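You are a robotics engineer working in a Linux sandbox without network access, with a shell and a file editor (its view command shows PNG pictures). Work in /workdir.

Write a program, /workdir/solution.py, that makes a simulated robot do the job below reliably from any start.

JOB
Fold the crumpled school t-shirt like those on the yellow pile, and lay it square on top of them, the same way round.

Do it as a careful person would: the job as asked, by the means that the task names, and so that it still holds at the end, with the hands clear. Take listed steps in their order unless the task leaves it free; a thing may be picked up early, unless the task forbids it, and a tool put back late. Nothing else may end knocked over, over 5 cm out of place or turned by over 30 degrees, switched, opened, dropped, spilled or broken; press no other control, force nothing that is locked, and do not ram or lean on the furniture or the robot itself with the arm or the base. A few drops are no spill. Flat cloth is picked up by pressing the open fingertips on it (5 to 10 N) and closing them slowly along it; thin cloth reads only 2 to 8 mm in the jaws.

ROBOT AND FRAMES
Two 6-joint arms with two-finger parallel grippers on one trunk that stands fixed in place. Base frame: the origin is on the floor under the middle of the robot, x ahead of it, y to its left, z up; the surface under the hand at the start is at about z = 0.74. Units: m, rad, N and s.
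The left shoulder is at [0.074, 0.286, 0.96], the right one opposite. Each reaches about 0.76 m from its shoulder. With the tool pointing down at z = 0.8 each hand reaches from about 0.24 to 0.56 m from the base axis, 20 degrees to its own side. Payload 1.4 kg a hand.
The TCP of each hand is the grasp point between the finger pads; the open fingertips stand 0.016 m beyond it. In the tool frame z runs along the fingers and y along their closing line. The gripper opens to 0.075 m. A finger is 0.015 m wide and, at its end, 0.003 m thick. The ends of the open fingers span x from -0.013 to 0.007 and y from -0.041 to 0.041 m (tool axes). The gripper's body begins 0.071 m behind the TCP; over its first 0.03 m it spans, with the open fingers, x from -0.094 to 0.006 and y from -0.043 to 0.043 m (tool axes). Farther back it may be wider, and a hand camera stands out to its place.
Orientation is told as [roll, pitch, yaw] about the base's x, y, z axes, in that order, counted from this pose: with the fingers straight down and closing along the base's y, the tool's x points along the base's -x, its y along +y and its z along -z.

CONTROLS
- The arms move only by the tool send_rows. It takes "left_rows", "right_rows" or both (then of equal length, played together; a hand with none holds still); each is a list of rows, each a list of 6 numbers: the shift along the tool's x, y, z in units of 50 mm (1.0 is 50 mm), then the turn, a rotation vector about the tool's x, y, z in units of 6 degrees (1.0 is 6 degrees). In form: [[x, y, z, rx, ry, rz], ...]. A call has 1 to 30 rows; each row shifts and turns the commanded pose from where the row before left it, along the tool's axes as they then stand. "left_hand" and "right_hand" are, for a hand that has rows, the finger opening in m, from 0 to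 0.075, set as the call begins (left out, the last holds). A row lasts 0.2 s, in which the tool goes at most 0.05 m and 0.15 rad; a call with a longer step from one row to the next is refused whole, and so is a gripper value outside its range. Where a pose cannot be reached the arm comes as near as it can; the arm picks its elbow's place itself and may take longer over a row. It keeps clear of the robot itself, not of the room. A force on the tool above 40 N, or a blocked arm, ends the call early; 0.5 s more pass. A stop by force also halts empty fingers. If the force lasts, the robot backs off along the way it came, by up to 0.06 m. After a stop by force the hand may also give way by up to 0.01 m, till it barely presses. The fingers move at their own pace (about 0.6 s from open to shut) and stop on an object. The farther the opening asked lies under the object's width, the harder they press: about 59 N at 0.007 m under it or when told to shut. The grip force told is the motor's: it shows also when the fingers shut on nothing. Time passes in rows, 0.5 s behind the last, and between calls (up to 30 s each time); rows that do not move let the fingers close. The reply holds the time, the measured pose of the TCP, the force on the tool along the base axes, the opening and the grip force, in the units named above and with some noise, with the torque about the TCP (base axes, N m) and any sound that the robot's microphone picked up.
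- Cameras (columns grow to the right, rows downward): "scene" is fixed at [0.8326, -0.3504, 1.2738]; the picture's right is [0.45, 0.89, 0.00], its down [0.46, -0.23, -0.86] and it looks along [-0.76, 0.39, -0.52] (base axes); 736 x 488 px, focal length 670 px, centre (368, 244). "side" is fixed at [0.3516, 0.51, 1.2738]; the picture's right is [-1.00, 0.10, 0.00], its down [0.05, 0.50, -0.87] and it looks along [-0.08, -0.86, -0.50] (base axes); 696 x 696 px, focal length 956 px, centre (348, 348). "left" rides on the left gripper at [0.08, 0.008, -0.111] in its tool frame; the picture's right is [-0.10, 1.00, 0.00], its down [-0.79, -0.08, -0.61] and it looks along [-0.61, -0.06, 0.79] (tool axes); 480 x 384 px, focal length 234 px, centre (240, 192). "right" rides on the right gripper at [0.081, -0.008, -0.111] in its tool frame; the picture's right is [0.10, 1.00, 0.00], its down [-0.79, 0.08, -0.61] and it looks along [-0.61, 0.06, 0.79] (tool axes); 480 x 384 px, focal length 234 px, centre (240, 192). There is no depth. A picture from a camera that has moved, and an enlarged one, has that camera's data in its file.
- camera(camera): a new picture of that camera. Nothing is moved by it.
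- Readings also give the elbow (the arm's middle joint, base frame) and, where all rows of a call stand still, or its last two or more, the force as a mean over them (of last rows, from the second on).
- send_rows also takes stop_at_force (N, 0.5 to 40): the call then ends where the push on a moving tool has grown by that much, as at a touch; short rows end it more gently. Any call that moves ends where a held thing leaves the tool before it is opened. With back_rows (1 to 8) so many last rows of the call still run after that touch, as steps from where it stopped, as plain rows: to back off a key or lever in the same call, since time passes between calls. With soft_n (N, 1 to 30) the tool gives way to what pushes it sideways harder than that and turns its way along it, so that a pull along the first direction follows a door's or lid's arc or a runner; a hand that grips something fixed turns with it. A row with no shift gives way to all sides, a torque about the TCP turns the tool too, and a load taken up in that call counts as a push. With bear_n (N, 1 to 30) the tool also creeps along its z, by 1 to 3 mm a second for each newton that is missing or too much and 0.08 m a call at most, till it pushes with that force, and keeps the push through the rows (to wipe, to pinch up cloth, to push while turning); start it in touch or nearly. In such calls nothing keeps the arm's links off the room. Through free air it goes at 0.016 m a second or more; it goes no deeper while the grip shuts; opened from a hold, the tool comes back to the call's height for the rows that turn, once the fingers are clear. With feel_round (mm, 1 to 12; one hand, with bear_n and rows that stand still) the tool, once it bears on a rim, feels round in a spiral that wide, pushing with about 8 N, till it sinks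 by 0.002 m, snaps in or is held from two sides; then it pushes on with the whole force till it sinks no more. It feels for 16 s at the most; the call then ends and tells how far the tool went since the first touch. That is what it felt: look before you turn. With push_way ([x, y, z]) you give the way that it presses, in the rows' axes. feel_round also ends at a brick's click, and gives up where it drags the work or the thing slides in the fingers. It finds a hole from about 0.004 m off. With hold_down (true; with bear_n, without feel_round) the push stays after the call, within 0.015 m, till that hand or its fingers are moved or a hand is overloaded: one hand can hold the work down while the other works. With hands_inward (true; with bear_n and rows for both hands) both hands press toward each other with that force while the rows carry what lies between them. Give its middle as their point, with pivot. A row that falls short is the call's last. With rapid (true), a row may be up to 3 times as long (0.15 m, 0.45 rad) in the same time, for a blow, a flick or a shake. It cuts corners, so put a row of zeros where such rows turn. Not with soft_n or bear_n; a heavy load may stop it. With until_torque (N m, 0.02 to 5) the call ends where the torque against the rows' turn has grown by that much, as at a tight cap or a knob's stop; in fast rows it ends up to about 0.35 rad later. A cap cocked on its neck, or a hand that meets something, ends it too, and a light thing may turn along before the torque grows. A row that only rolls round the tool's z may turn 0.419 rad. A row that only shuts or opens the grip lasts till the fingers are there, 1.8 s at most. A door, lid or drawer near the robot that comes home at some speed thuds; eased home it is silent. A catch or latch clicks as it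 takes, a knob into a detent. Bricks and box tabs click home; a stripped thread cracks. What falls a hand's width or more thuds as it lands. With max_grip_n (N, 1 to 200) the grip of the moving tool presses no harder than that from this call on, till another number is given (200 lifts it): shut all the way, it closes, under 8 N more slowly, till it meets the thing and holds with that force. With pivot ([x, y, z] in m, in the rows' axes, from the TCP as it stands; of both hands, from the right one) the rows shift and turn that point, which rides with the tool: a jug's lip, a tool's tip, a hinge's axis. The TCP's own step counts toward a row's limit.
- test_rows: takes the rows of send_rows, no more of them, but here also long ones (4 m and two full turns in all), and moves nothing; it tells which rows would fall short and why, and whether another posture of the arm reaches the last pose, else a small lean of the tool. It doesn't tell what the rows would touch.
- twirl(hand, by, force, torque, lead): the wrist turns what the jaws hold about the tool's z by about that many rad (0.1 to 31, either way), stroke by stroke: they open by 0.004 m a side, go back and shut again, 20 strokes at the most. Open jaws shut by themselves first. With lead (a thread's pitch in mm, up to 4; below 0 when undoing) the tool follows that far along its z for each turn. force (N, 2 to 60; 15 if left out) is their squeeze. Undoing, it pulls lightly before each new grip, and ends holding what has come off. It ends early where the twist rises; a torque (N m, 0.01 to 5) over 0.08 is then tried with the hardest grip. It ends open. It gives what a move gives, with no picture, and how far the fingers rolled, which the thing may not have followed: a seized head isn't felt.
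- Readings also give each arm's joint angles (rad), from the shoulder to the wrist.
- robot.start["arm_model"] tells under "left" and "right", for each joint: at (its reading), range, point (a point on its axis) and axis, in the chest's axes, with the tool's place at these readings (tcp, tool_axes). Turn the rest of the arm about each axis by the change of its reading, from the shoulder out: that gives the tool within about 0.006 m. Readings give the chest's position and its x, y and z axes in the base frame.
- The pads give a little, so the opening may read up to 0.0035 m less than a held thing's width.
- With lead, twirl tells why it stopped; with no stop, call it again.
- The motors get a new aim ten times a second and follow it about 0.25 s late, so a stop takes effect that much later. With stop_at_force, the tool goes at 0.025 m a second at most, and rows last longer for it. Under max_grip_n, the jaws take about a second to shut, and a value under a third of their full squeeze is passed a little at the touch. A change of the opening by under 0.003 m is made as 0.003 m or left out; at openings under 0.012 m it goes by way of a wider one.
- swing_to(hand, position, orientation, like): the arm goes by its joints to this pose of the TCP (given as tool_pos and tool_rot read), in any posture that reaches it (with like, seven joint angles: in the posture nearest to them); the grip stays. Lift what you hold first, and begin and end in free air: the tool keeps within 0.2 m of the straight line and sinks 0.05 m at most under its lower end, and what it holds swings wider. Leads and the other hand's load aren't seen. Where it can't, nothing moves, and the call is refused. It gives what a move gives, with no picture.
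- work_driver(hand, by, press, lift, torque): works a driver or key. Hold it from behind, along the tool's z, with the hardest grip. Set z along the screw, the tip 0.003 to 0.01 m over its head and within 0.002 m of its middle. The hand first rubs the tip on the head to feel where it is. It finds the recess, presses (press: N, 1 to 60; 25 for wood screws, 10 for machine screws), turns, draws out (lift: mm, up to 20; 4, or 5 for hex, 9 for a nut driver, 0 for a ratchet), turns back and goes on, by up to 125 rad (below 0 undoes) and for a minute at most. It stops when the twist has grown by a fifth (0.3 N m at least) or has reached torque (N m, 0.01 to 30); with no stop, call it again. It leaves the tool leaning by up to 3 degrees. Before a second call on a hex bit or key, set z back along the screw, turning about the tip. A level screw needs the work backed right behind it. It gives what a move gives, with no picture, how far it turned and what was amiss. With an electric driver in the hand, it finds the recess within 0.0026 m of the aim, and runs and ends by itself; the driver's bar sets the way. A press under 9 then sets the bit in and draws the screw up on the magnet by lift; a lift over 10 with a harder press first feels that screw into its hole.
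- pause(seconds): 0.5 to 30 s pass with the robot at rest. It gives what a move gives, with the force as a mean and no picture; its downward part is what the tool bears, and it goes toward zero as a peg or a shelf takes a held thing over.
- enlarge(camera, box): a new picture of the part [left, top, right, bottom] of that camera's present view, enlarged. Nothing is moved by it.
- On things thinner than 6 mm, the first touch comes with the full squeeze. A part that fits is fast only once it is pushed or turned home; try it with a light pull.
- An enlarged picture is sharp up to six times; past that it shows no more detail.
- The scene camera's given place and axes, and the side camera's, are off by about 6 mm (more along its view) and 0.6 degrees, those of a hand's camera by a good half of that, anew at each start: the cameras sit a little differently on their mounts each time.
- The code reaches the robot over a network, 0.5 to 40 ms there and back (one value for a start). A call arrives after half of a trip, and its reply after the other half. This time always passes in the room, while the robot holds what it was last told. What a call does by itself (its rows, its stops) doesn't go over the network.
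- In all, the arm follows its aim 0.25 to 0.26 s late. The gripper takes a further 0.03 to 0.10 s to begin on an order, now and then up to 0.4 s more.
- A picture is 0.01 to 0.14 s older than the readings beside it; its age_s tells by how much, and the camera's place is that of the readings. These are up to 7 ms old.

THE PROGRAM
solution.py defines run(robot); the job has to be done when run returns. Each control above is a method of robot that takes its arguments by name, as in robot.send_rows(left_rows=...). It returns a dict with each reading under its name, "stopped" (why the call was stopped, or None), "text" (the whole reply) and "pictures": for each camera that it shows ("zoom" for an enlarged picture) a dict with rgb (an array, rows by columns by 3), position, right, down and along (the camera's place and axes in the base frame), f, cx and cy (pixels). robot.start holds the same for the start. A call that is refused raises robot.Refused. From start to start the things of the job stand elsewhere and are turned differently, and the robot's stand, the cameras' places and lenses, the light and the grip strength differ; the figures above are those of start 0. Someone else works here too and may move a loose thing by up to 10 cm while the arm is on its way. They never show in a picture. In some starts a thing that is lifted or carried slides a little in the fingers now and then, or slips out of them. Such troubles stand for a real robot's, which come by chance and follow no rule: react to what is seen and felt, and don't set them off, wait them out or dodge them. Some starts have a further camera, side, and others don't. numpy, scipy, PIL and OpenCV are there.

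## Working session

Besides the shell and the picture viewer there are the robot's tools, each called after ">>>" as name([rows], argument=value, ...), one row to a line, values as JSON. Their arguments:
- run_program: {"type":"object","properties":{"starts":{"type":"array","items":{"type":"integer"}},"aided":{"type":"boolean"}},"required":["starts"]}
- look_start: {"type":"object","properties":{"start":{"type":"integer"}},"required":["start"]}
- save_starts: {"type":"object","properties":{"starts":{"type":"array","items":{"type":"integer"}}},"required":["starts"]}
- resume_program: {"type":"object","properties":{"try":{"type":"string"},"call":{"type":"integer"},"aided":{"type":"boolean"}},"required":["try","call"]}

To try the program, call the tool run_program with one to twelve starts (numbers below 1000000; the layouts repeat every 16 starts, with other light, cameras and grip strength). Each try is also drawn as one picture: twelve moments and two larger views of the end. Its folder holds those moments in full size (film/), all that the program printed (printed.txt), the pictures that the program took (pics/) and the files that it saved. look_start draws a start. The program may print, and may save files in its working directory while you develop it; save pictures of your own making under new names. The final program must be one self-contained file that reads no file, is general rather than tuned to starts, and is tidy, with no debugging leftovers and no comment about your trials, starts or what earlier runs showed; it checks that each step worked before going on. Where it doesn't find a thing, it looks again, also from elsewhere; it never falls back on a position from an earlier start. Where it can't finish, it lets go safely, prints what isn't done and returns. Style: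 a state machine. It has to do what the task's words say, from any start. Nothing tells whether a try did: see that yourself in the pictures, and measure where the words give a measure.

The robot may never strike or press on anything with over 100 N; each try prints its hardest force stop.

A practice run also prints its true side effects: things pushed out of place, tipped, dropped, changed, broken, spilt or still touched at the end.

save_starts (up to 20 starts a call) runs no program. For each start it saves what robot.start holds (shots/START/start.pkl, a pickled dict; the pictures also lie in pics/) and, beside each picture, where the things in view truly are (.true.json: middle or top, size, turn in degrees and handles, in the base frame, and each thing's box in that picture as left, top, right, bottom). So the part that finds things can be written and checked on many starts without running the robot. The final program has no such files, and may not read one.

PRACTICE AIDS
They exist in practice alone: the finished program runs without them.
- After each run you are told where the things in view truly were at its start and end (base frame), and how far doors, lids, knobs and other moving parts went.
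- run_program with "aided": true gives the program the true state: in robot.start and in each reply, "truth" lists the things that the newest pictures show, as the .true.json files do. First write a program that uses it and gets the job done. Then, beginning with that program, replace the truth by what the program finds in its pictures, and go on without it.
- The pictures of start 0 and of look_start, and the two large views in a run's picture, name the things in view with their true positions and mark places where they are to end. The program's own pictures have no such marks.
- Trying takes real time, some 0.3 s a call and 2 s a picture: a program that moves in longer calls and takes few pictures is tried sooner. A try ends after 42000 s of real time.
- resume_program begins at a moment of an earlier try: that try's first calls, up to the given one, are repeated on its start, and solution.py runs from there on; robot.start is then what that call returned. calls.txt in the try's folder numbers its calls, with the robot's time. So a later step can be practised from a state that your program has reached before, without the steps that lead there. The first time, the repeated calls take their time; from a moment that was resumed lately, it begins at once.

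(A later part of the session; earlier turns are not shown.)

```bash
cd /workdir; for s in 5 69 21 85 37; do echo "== $s mode $(( (s/16)%4 ))"; awk '/\] shove/{n++} n>=1' runs/038_start$s/log.txt | grep -E "bear_n|shove|SETBACK" | sed -E 's/\[\(.stops so far.*//; s/ real[0-9]+//; s/ w0\.[0-9]+//; s/\[\(.stopped., .stopped in//; s/\[.bear_n.*\]//; s/ +/ /g' | cut -c1-130 | grep -v "^SETBACK a move was"; done
```

```text
== 5 mode 0
[42 43s 56] shove right 7 7 [-1.222 0.287 -0.787] [-1.452 0.1 -0.832] hold [-0.065 -0.033] [ 0.593 -0.688 0.74 ] -0.23 [-0.007 0.0
[46 52s 62] shove right 7 7 [-1.047 0.419 -0.726] [-1.407 0.125 -0.758] hold [-0.065 -0.007] [ 0.596 -0.66 0.74 ] -0.36 [-0.02 0.0
 49 55.7s dt0.9 r n2 tip[ 0.628 -0.711 0.748] lag[-1. -3. 4.] F[-9.1, 4.9, 9.8] 
 50 58.2s dt2.5 r n6 tip[ 0.643 -0.722 0.779] lag[ 39. -57. 42.] F[-2.8, 1.0, 2.0] 
[52 61s 68] shove right 7 7 [-0.698 0.642 -0.539] [-0.698 0.481 -0.404] hold [-0.017 0.01 ] [ 0.623 -0.63 0.74 ] 0.0 [-0.04 0.02]
 55 64.8s dt0.9 r n2 tip[ 0.664 -0.653 0.748] lag[ 1. -3. 4.] F[-7.5, 5.8, 6.3] 
 56 66.5s dt1.7 r n6 tip[ 0.653 -0.649 0.749] lag[ 28. -18. 9.] F[8.2, -3.9, 2.8] 
 57 67.5s dt1.0 r n2 tip[ 0.621 -0.627 0.728] lag[ 13. -12. -13.] F[8.3, -4.3, -2.4] 
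[58 69s 73] shove right 7 7 [-0.698 0.481 -0.404] [-0.698 0.642 -0.539] hold [0. 0.] [ 0.66 -0.67 0.74] 0.0 [ 0. -0.12]
 61 72.5s dt1.0 r n2 tip[ 0.66 -0.551 0.745] lag[ 0. -1. 1.] F[-7.3, 4.3, 5.1] 
 62 74.5s dt2.0 r n7 tip[ 0.654 -0.663 0.751] lag[-6. 7. 13.] F[-8.8, 4.6, 2.0] 
 63 75.6s dt1.1 r n3 tip[ 0.665 -0.674 0.757] lag[-1. 3. 19.] F[-7.7, 8.3, 10.0] 
[64 77s 79] shove right 7 7 [1.222 0.263 0.722] [-0.678 0.652 -0.526] hold [-0.023 -0.014] [ 0.684 -0.64 0.74 ] -1.9 [-0.5 0.1]
 67 82.1s dt0.9 r n2 tip[ 0.662 -0.134 0.743] lag[ 1. 3. -1.] F[-9.3, -3.4, 3.3] 
 68 83.0s dt0.9 r n2 tip[ 0.663 -0.133 0.742] lag[ 2. 4. -2.] F[3.6, -3.1, 6.6] 
 69 87.1s dt4.1 r n18 tip[ 0.719 -0.61 0.759] lag[33. 32. 24.] F[-5.3, 16.1, 31.4] 
 70 88.2s dt1.1 r n2 tip[ 0.689 -0.617 0.728] lag[20. 38. -7.] F[4.1, 6.2, 10.6] 
== 69 mode 0
[36 38s 50] shove right 7 7 [-1.222 0.287 -0.787] [-1.452 0.1 -0.832] hold [-0.065 -0.033] [ 0.593 -0.688 0.74 ] -0.23 [-0.007 0.0
 39 45.0s dt0.9 r n2 tip[ 0.604 -0.705 0.749] lag[-5. 7. 4.] F[-6.2, 5.2, 8.5] 
 40 46.0s dt1.0 r n2 tip[ 0.608 -0.703 0.758] lag[ 13. -14. 18.] F[-4.9, 2.5, 7.3] 
 41 47.1s dt1.1 r n3 tip[ 0.576 -0.68 0.731] lag[ -2. -8. -10.] F[8.9, -5.1, -2.4] 
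[42 49s 58] shove right 7 7 [-1.047 0.419 -0.726] [-1.407 0.125 -0.758] hold [-0.065 -0.007] [ 0.596 -0.66 0.74 ] -0.36 [-0.02 0.0
[45 54s 62] shove right 7 7 [-0.698 0.642 -0.539] [-0.698 0.481 -0.404] hold [-0.017 0.01 ] [ 0.623 -0.63 0.74 ] 0.0 [-0.04 0.02]
 48 57.9s dt1.0 r n2 tip[ 0.666 -0.654 0.747] lag[ 3. -4. 3.] F[-9.1, 5.7, 6.0] 
 49 60.0s dt2.1 r n8 tip[ 0.662 -0.653 0.753] lag[ 36. -21. 15.] F[0.7, 0.3, 3.1] 
 50 60.9s dt0.9 r n2 tip[ 0.623 -0.627 0.725] lag[ 15. -12. -15.] F[8.1, -4.6, -3.1] 
[51 62s 67] shove right 7 7 [-0.698 0.481 -0.404] [-0.698 0.642 -0.539] hold [0. 0.] [ 0.66 -0.67 0.74] 0.0 [ 0. -0.12]
 54 65.8s dt0.9 r n2 tip[ 0.658 -0.551 0.744] lag[-2. -1. -0.] F[-9.4, 4.1, 5.9] 
 55 67.6s dt1.8 r n6 tip[ 0.658 -0.665 0.749] lag[-2. 5. 12.] F[-0.1, -0.8, 2.1] 
 56 68.3s dt0.7 r n1 tip[ 0.661 -0.671 0.749] lag[-1. 5. 12.] F[-7.1, 6.1, 5.5] 
[57 70s 73] shove right 7 7 [1.222 0.263 0.722] [-0.678 0.652 -0.526] hold [-0.023 -0.014] [ 0.684 -0.64 0.74 ] -1.9 [-0.5 0.1]
 60 74.6s dt1.0 r n2 tip[ 0.66 -0.133 0.742] lag[-1. 3. -2.] F[-9.6, -2.1, 4.7] 
 61 78.8s dt4.2 r n18 tip[ 0.699 -0.605 0.747] lag[13. 35. 12.] F[-0.4, 6.9, 9.3] 
 62 79.7s dt0.9 r n2 tip[ 0.69 -0.619 0.749] lag[18. 36. 14.] F[4.9, 6.6, 9.8] 
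== 21 mode 1
[36 37s 46] shove right 7 7 [-1.222 0.287 -0.787] [-1.452 0.1 -0.832] hold [-0.065 -0.033] [ 0.593 -0.688 0.74 ] -0.23 [-0.007 0.0
 39 43.9s dt0.9 r n2 tip[ 0.607 -0.71 0.748] lag[-3. 2. 4.] F[-5.0, 2.6, 8.2] ['push_way', 'bear_n'] 
 40 44.8s dt0.9 r n2 tip[ 0.599 -0.695 0.751] lag[ 5. -6. 10.] F[6.6, -5.8, 2.6] ['push_way', 'bear_n'] 
 41 45.7s dt0.9 r n2 tip[ 0.595 -0.691 0.75 ] lag[ 8. -8. 10.] F[6.9, -4.3, 6.2] ['push_way', 'bear_n'] 
[42 47s 53] shove right 7 7 [-1.047 0.419 -0.726] [-1.407 0.125 -0.758] hold [-0.065 -0.007] [ 0.596 -0.66 0.74 ] -0.36 [-0.02 0.0
 45 51.7s dt0.9 r n2 tip[ 0.614 -0.701 0.749] lag[-14. 5. 4.] F[-1.0, 1.0, 15.0] ['push_way', 'bear_n'] 
 46 53.4s dt1.7 r n6 tip[ 0.601 -0.668 0.751] lag[ 4. -7. 10.] F[8.4, -4.7, 2.7] ['push_way', 'bear_n'] 
 47 54.3s dt0.9 r n2 tip[ 0.597 -0.664 0.75 ] lag[ 5. -11. 9.] F[7.0, -4.3, 4.1] ['push_way', 'bear_n'] 
[48 56s 60] shove right 7 7 [-0.698 0.642 -0.539] [-0.698 0.481 -0.404] hold [-0.017 0.01 ] [ 0.623 -0.63 0.74 ] 0.0 [-0.04 0.02]
 51 60.1s dt1.0 r n2 tip[ 0.664 -0.653 0.747] lag[ 2. -2. 3.] F[-8.9, 6.8, 8.9] ['push_way', 'bear_n'] 
 52 61.8s dt1.7 r n6 tip[ 0.645 -0.642 0.748] lag[ 19. -10. 10.] F[7.6, -3.1, 4.7] ['push_way', 'bear_n'] 
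 53 62.7s dt0.9 r n2 tip[ 0.632 -0.632 0.746] lag[ 21. -12. 8.] F[6.1, -2.6, 6.5] ['push_way', 'bear_n'] 
[54 64s 65] shove right 7 7 [-0.698 0.481 -0.404] [-0.698 0.642 -0.539] hold [0. 0.] [ 0.66 -0.67 0.74] 0.0 [ 0. -0.12]
 57 67.8s dt0.9 r n2 tip[ 0.659 -0.55 0.745] lag[-1. -0. 0.] F[1.1, -0.4, 7.3] ['push_way', 'bear_n'] 
 58 69.6s dt1.8 r n6 tip[ 0.659 -0.581 0.755] lag[ 3. 84. 14.] F[6.6, -2.9, 3.7] ['push_way', 'bear_n'] row 6 (right hand): the fo
[60 72s 71] shove right 7 7 [1.222 0.263 0.722] [-0.678 0.652 -0.526] hold [-0.023 -0.014] [ 0.684 -0.64 0.74 ] -1.9 [-0.5 0.1]
 63 76.4s dt0.9 r n2 tip[ 0.661 -0.135 0.742] lag[-0. 2. -2.] F[-6.5, -2.1, 6.0] ['push_way', 'bear_n'] 
 64 80.5s dt4.1 r n18 tip[ 0.713 -0.576 0.76 ] lag[28. 60. 25.] F[-6.1, 20.9, 27.5] ['push_way', 'bear_n'] 
 65 81.4s dt0.9 r n2 tip[ 0.672 -0.653 0.752] lag[ 1. 2. 17.] F[9.0, -3.5, 0.2] ['push_way', 'bear_n'] 
== 85 mode 1
[36 37s 46] shove right 7 7 [-1.222 0.287 -0.787] [-1.452 0.1 -0.832] hold [-0.065 -0.033] [ 0.593 -0.688 0.74 ] -0.23 [-0.007 0.0
[39 45s 52] shove right 7 7 [-1.047 0.419 -0.726] [-1.407 0.125 -0.758] hold [-0.065 -0.007] [ 0.596 -0.66 0.74 ] -0.36 [-0.02 0.0
 42 49.9s dt1.0 r n2 tip[ 0.627 -0.709 0.748] lag[-2. -2. 4.] F[2.7, -1.4, 9.1] ['push_way', 'bear_n'] 
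 43 51.6s dt1.7 r n6 tip[ 0.611 -0.678 0.75 ] lag[ 13. -16. 10.] F[-4.2, -0.3, 4.4] ['push_way', 'bear_n'] 
 44 52.7s dt1.1 r n3 tip[ 0.591 -0.658 0.738] lag[ 9. -12. -2.] F[5.8, -3.8, 5.4] ['push_way', 'bear_n'] 
[45 54s 59] shove right 7 7 [-0.698 0.642 -0.539] [-0.698 0.481 -0.404] hold [-0.017 0.01 ] [ 0.623 -0.63 0.74 ] 0.0 [-0.04 0.02]
 48 58.2s dt0.9 r n2 tip[ 0.661 -0.65 0.747] lag[-1. -0. 3.] F[-3.0, 3.0, 8.6] ['push_way', 'bear_n'] 
 49 59.9s dt1.7 r n6 tip[ 0.641 -0.641 0.748] lag[16. -9. 9.] F[7.2, -3.9, 4.5] ['push_way', 'bear_n'] 
 50 60.9s dt1.0 r n2 tip[ 0.63 -0.633 0.747] lag[ 19. -12. 9.] F[5.7, -4.4, 4.7] ['push_way', 'bear_n'] 
[51 62s 65] shove right 7 7 [-0.698 0.481 -0.404] [-0.698 0.642 -0.539] hold [0. 0.] [ 0.66 -0.67 0.74] 0.0 [ 0. -0.12]
 54 66.0s dt0.9 r n2 tip[ 0.658 -0.551 0.744] lag[-2. -1. -0.] F[-8.9, 4.2, 6.0] ['push_way', 'bear_n'] 
 55 67.8s dt1.8 r n6 tip[ 0.655 -0.566 0.754] lag[ 0. 98. 13.] F[5.7, -0.9, 7.6] ['push_way', 'bear_n'] row 6 (right hand): the fo
[57 70s 70] shove right 7 7 [1.222 0.263 0.722] [-0.678 0.652 -0.526] hold [-0.023 -0.014] [ 0.684 -0.64 0.74 ] -1.9 [-0.5 0.1]
 60 74.6s dt0.9 r n2 tip[ 0.658 -0.135 0.742] lag[-2. 1. -3.] F[-11.4, -2.2, 5.0] ['push_way', 'bear_n'] 
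 61 79.0s dt4.4 r n18 tip[ 0.713 -0.556 0.759] lag[28. 79. 23.] F[1.6, -1.4, 0.0] ['push_way', 'bear_n'] row 18 (right hand): the 
== 37 mode 2
[36 38s 50] shove right 7 7 [-1.222 0.287 -0.787] [-1.452 0.1 -0.832] hold [-0.065 -0.033] [ 0.593 -0.688 0.74 ] -0.23 [-0.007 0.0
 39 45.0s dt1.0 r n2 tip[ 0.608 -0.711 0.751] lag[-2. 1. 7.] F[0.5, -0.5, 1.6] ['push_way', 'bear_n'] 
 40 45.9s dt0.9 r n2 tip[ 0.608 -0.712 0.749] lag[-2. 0. 4.] F[4.1, -0.9, 6.4] ['push_way', 'bear_n'] 
 41 46.9s dt1.0 r n2 tip[ 0.6 -0.697 0.752] lag[ 6. -8. 11.] F[-6.3, 2.7, 3.8] ['push_way', 'bear_n'] 
 42 47.8s dt0.9 r n2 tip[ 0.581 -0.679 0.733] lag[-4. -0. -9.] F[10.0, -3.9, -1.3] ['push_way', 'bear_n'] 
[43 49s 58] shove right 7 7 [-1.047 0.419 -0.726] [-1.407 0.125 -0.758] hold [-0.065 -0.007] [ 0.596 -0.66 0.74 ] -0.36 [-0.02 0.0
 46 53.8s dt0.9 r n2 tip[ 0.626 -0.706 0.747] lag[-2. 0. 3.] F[-3.3, 3.8, 9.9] ['push_way', 'bear_n'] 
 47 55.3s dt1.5 r n5 tip[ 0.608 -0.675 0.749] lag[ 11. -14. 10.] F[-3.7, -0.4, 4.3] ['push_way', 'bear_n'] 
 48 56.3s dt1.0 r n2 tip[ 0.59 -0.655 0.739] lag[ 6. -9. -1.] F[6.5, -4.1, 4.1] ['push_way', 'bear_n'] 
[49 58s 64] shove right 7 7 [-0.873 0.539 -0.642] [-0.873 0.404 -0.481] hold [-0.017 0.01 ] [ 0.623 -0.63 0.74 ] 0.0 [-0.04 0.02]
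 52 62.2s dt0.9 r n2 tip[ 0.66 -0.652 0.746] lag[-2. -2. 2.] F[-4.2, 3.6, 8.7] ['push_way', 'bear_n'] 
 53 64.0s dt1.8 r n6 tip[ 0.653 -0.648 0.748] lag[ 14. -10. 10.] F[7.8, -3.4, 5.5] ['push_way', 'bear_n'] 
 54 65.1s dt1.1 r n3 tip[ 0.647 -0.645 0.747] lag[ 21. -13. 10.] F[8.8, -4.4, 5.4] ['push_way', 'bear_n'] 
 55 66.0s dt0.9 r n2 tip[ 0.631 -0.631 0.743] lag[ 20. -14. 6.] F[6.1, -3.1, 6.4] ['push_way', 'bear_n'] 
[56 67s 71] shove right 7 7 [-0.698 0.481 -0.404] [-0.698 0.642 -0.539] hold [0. 0.] [ 0.66 -0.67 0.74] 0.0 [ 0. -0.12]
 59 71.2s dt0.9 r n2 tip[ 0.662 -0.553 0.744] lag[ 2. -3. 0.] F[4.9, -0.6, 6.4] ['push_way', 'bear_n'] 
 60 73.0s dt1.8 r n6 tip[ 0.664 -0.667 0.75 ] lag[ 4. 3. 12.] F[6.8, -1.7, 3.2] ['push_way', 'bear_n'] 
 61 73.7s dt0.7 r n1 tip[ 0.662 -0.669 0.749] lag[ 6. 4. 12.] F[5.4, 1.0, 5.8] ['push_way', 'bear_n'] 
[62 75s 76] shove right 7 7 [1.222 0.263 0.722] [-0.678 0.652 -0.526] hold [-0.023 -0.014] [ 0.684 -0.64 0.74 ] -1.9 [-0.5 0.1]
 65 79.8s dt1.0 r n2 tip[ 0.658 -0.131 0.742] lag[-3. 5. -2.] F[5.5, -0.5, 5.5] ['push_way', 'bear_n'] 
 66 81.5s dt1.7 r n6 tip[ 0.681 -0.28 0.741] lag[11. 25. 6.] F[-3.5, 6.2, 6.5] ['push_way', 'bear_n'] 
 67 83.2s dt1.7 r n6 tip[ 0.697 -0.443 0.745] lag[20. 36. 10.] F[-4.3, 10.8, 11.1] ['push_way', 'bear_n'] 
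 68 85.1s dt1.9 r n6 tip[ 0.705 -0.584 0.754] lag[20. 53. 19.] F[8.7, -3.4, -0.3] ['push_way', 'bear_n'] row 6 (right hand): the f
```

```bash
cd /workdir; f(){ awk -v a=$2 -v b=$3 '{n=$1; gsub(/\[/,"",n)} n+0>=a && n+0<=b' runs/038_start$1/log.txt | sed -E 's/\[\(.stops so far.*//; s/ real[0-9]+//; s/ w0\.[0-9]+//g; s/l n[0-9]+ tip[^|]*\|//; s/ +/ /g' | cut -c1-220; }; f 5 43 46; f 5 50 51; f 69 43 45; f 85 37 39; f 21 58 59; f 37 68 69;  grep -h -E "tip\[ 0.6" runs/038_start{21,37,69,85}/log.txt | grep rapid | sed -E 's/.*\| //; s/ +/ /g' | cut -c1-100 | head -24
```

```text
 43 47.9s dt4.5 r n14 tip[ 0.613 -0.709 0.815] lag[3. 3. 6.] F[-7.9, 5.4, 6.1] ['rapid', 'right_hand'] 
 44 49.2s dt1.3 r n3 tip[ 0.591 -0.699 0.762] lag[-17. 12. 16.] F[-8.7, 5.9, 2.6] [] [('stopped', 'stopped in row 3 (right hand): the force on the tool passed its limit at 47 N (the readings are from after the stop); the
 45 50.0s dt0.8 r n1 tip[ 0.596 -0.702 0.764] lag[ 5. -2. 3.] F[-6.6, 3.7, 1.3] ['left_hand', 'right_hand'] 
 46 51.5s dt1.5 r n5 tip[ 0.594 -0.7 0.855] lag[ 2. -1. 5.] F[-0.5, 0.2, 2.4] [] 
[46 52s 62] shove right 7 7 [-1.047 0.419 -0.726] [-1.407 0.125 -0.758] hold [-0.065 -0.007] [ 0.596 -0.66 0.74 ] -0.36 [-0.02 0.031]
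 50 58.2s dt2.5 r n6 tip[ 0.643 -0.722 0.779] lag[ 39. -57. 42.] F[-2.8, 1.0, 2.0] ['bear_n'] [('stopped', 'stopped in row 6 (right hand): the force on the tool passed its limit at 44 N (the readings are from after the s
 51 58.9s dt0.7 r n1 tip[ 0.64 -0.721 0.773] lag[-3. 1. -6.] F[-18.7, 10.2, 1.8] ['left_hand', 'right_hand'] 
 43 51.7s dt3.0 r n5 tip[ 0.629 -0.707 0.805] lag[ 0. 1. -5.] F[-1.9, 1.1, -1.2] ['rapid', 'right_hand'] [('stopped', 'stopped in row 5 (right hand): the arm was blocked; the commanded pose is now the measured one'), ('s
 44 52.4s dt0.7 r n1 tip[ 0.63 -0.707 0.807] lag[ 1. -0. 2.] F[-2.2, 0.8, -0.9] ['left_hand', 'right_hand'] 
 45 54.0s dt1.6 r n5 tip[ 0.628 -0.706 0.853] lag[-1. 1. 3.] F[4.8, -3.8, 0.6] [] 
[45 54s 62] shove right 7 7 [-0.698 0.642 -0.539] [-0.698 0.481 -0.404] hold [-0.017 0.01 ] [ 0.623 -0.63 0.74 ] 0.0 [-0.04 0.02]
 37 42.6s dt5.4 r n14 tip[ 0.616 -0.712 0.814] lag[5. 1. 4.] F[4.9, -2.5, -0.3] ['rapid', 'right_hand'] [('stopped', 'stopped in row 14 (right hand): the arm was blocked (hand on something outside); the commanded pose is
 38 43.4s dt0.8 r n1 tip[ 0.613 -0.71 0.811] lag[-3. 1. -4.] F[-1.1, 2.0, -1.5] ['left_hand', 'right_hand'] 
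 39 45.2s dt1.8 r n6 tip[ 0.613 -0.711 0.852] lag[-2. 1. 2.] F[5.0, -5.2, -1.2] [] 
[39 45s 52] shove right 7 7 [-1.047 0.419 -0.726] [-1.407 0.125 -0.758] hold [-0.065 -0.007] [ 0.596 -0.66 0.74 ] -0.36 [-0.02 0.031]
 58 69.6s dt1.8 r n6 tip[ 0.659 -0.581 0.755] lag[ 3. 84. 14.] F[6.6, -2.9, 3.7] ['push_way', 'bear_n'] [('stopped', 'stopped in row 6 (right hand): the force on the tool passed its limit at 45 N (the readings are from a
 59 70.4s dt0.8 r n1 tip[ 0.656 -0.58 0.754] lag[-2. 1. -1.] F[4.2, -0.5, 5.4] ['left_hand', 'right_hand'] 
 68 85.1s dt1.9 r n6 tip[ 0.705 -0.584 0.754] lag[20. 53. 19.] F[8.7, -3.4, -0.3] ['push_way', 'bear_n'] [('stopped', 'stopped in row 6 (right hand): the force on the tool passed its limit at 40 N (the readings are from 
 69 85.9s dt0.8 r n1 tip[ 0.705 -0.584 0.753] lag[-0. 1. -1.] F[4.8, -2.0, 1.2] ['left_hand', 'right_hand'] 
r n14 tip[ 0.611 -0.708 0.806] lag[ 1. 3. -4.] F[-5.4, 3.5, -0.2] w0.075 ['rapid', 'right_hand'] 
r n5 tip[ 0.632 -0.709 0.815] lag[ 3. -2. 5.] F[-9.0, 5.8, 1.2] w0.075 ['rapid', 'right_hand'] 
r n3 tip[ 0.663 -0.648 0.808] lag[ 1. 2. -2.] F[-7.8, 4.3, 0.9] w0.075 ['rapid', 'right_hand'] 
r n3 tip[ 0.665 -0.551 0.815] lag[ 4. -1. 6.] F[-8.9, 3.3, -0.4] w0.075 ['rapid', 'right_hand'] 
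r n8 tip[ 0.661 -0.138 0.807] lag[-0. -1. -3.] F[-9.1, -1.2, -0.2] w0.075 ['rapid', 'right_hand'] [(
r n14 tip[ 0.608 -0.711 0.809] lag[-3. 1. -1.] F[-9.5, 4.5, 0.8] w0.075 ['rapid', 'right_hand'] 
r n5 tip[ 0.631 -0.708 0.817] lag[ 2. -1. 7.] F[-10.0, 5.3, 0.6] w0.075 ['rapid', 'right_hand'] 
r n4 tip[ 0.667 -0.652 0.817] lag[ 4. -2. 8.] F[-9.7, 4.2, 0.6] w0.075 ['rapid', 'right_hand'] 
r n3 tip[ 0.667 -0.553 0.817] lag[ 6. -3. 7.] F[-8.8, 3.4, 0.1] w0.075 ['rapid', 'right_hand'] 
r n8 tip[ 0.661 -0.132 0.815] lag[0. 4. 5.] F[-2.1, 0.1, -0.5] w0.075 ['rapid', 'right_hand'] 
r n14 tip[ 0.618 -0.715 0.824] lag[ 7. -3. 14.] F[-7.3, 4.6, 7.7] w0.0749 ['rapid', 'right_hand'] 
r n5 tip[ 0.629 -0.707 0.805] lag[ 0. 1. -5.] F[-1.9, 1.1, -1.2] w0.075 ['rapid', 'right_hand'] [('s
r n2 tip[ 0.667 -0.653 0.813] lag[ 4. -3. 3.] F[-8.8, 4.3, 0.2] w0.075 ['rapid', 'right_hand'] 
r n2 tip[ 0.658 -0.549 0.809] lag[-2. 0. -1.] F[-7.8, 1.9, -0.7] w0.075 ['rapid', 'right_hand'] 
r n8 tip[ 0.665 -0.136 0.813] lag[4. 1. 3.] F[-8.4, -1.5, 0.2] w0.075 ['rapid', 'right_hand'] 
r n14 tip[ 0.616 -0.712 0.814] lag[5. 1. 4.] F[4.9, -2.5, -0.3] w0.075 ['rapid', 'right_hand'] [('st
r n5 tip[ 0.631 -0.709 0.812] lag[ 2. -2. 2.] F[-9.3, 5.6, 0.5] w0.075 ['rapid', 'right_hand'] 
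r n3 tip[ 0.667 -0.652 0.814] lag[ 3. -1. 4.] F[-8.0, 4.1, -0.3] w0.075 ['rapid', 'right_hand'] 
r n3 tip[ 0.664 -0.55 0.818] lag[ 3. -0. 8.] F[-8.6, 3.1, -1.1] w0.075 ['rapid', 'right_hand'] 
r n8 tip[ 0.66 -0.138 0.812] lag[-1. -2. 3.] F[-8.3, 0.1, -0.1] w0.075 ['rapid', 'right_hand'] [('st
```

```bash
cd /workdir && cp dev/final_v11.py solution.py && wc -l solution.py dev/src/* && ls runs | tail -20
```

```text
  1983 solution.py
     7 dev/src/00_head.py
   311 dev/src/10_arm.py
   254 dev/src/20_sight.py
   237 dev/src/25_scene.py
   422 dev/src/30_move.py
   129 dev/src/40_shirt.py
   643 dev/src/50_job.py
  3986 total
036_start90
036_start92
037_start101
037_start102
037_start103
037_start104
037_start105
037_start106
037_start107
037_start124
037_start96
037_start97
037_start98
037_start99
038_start21
038_start37
038_start5
038_start53
038_start69
038_start85
```

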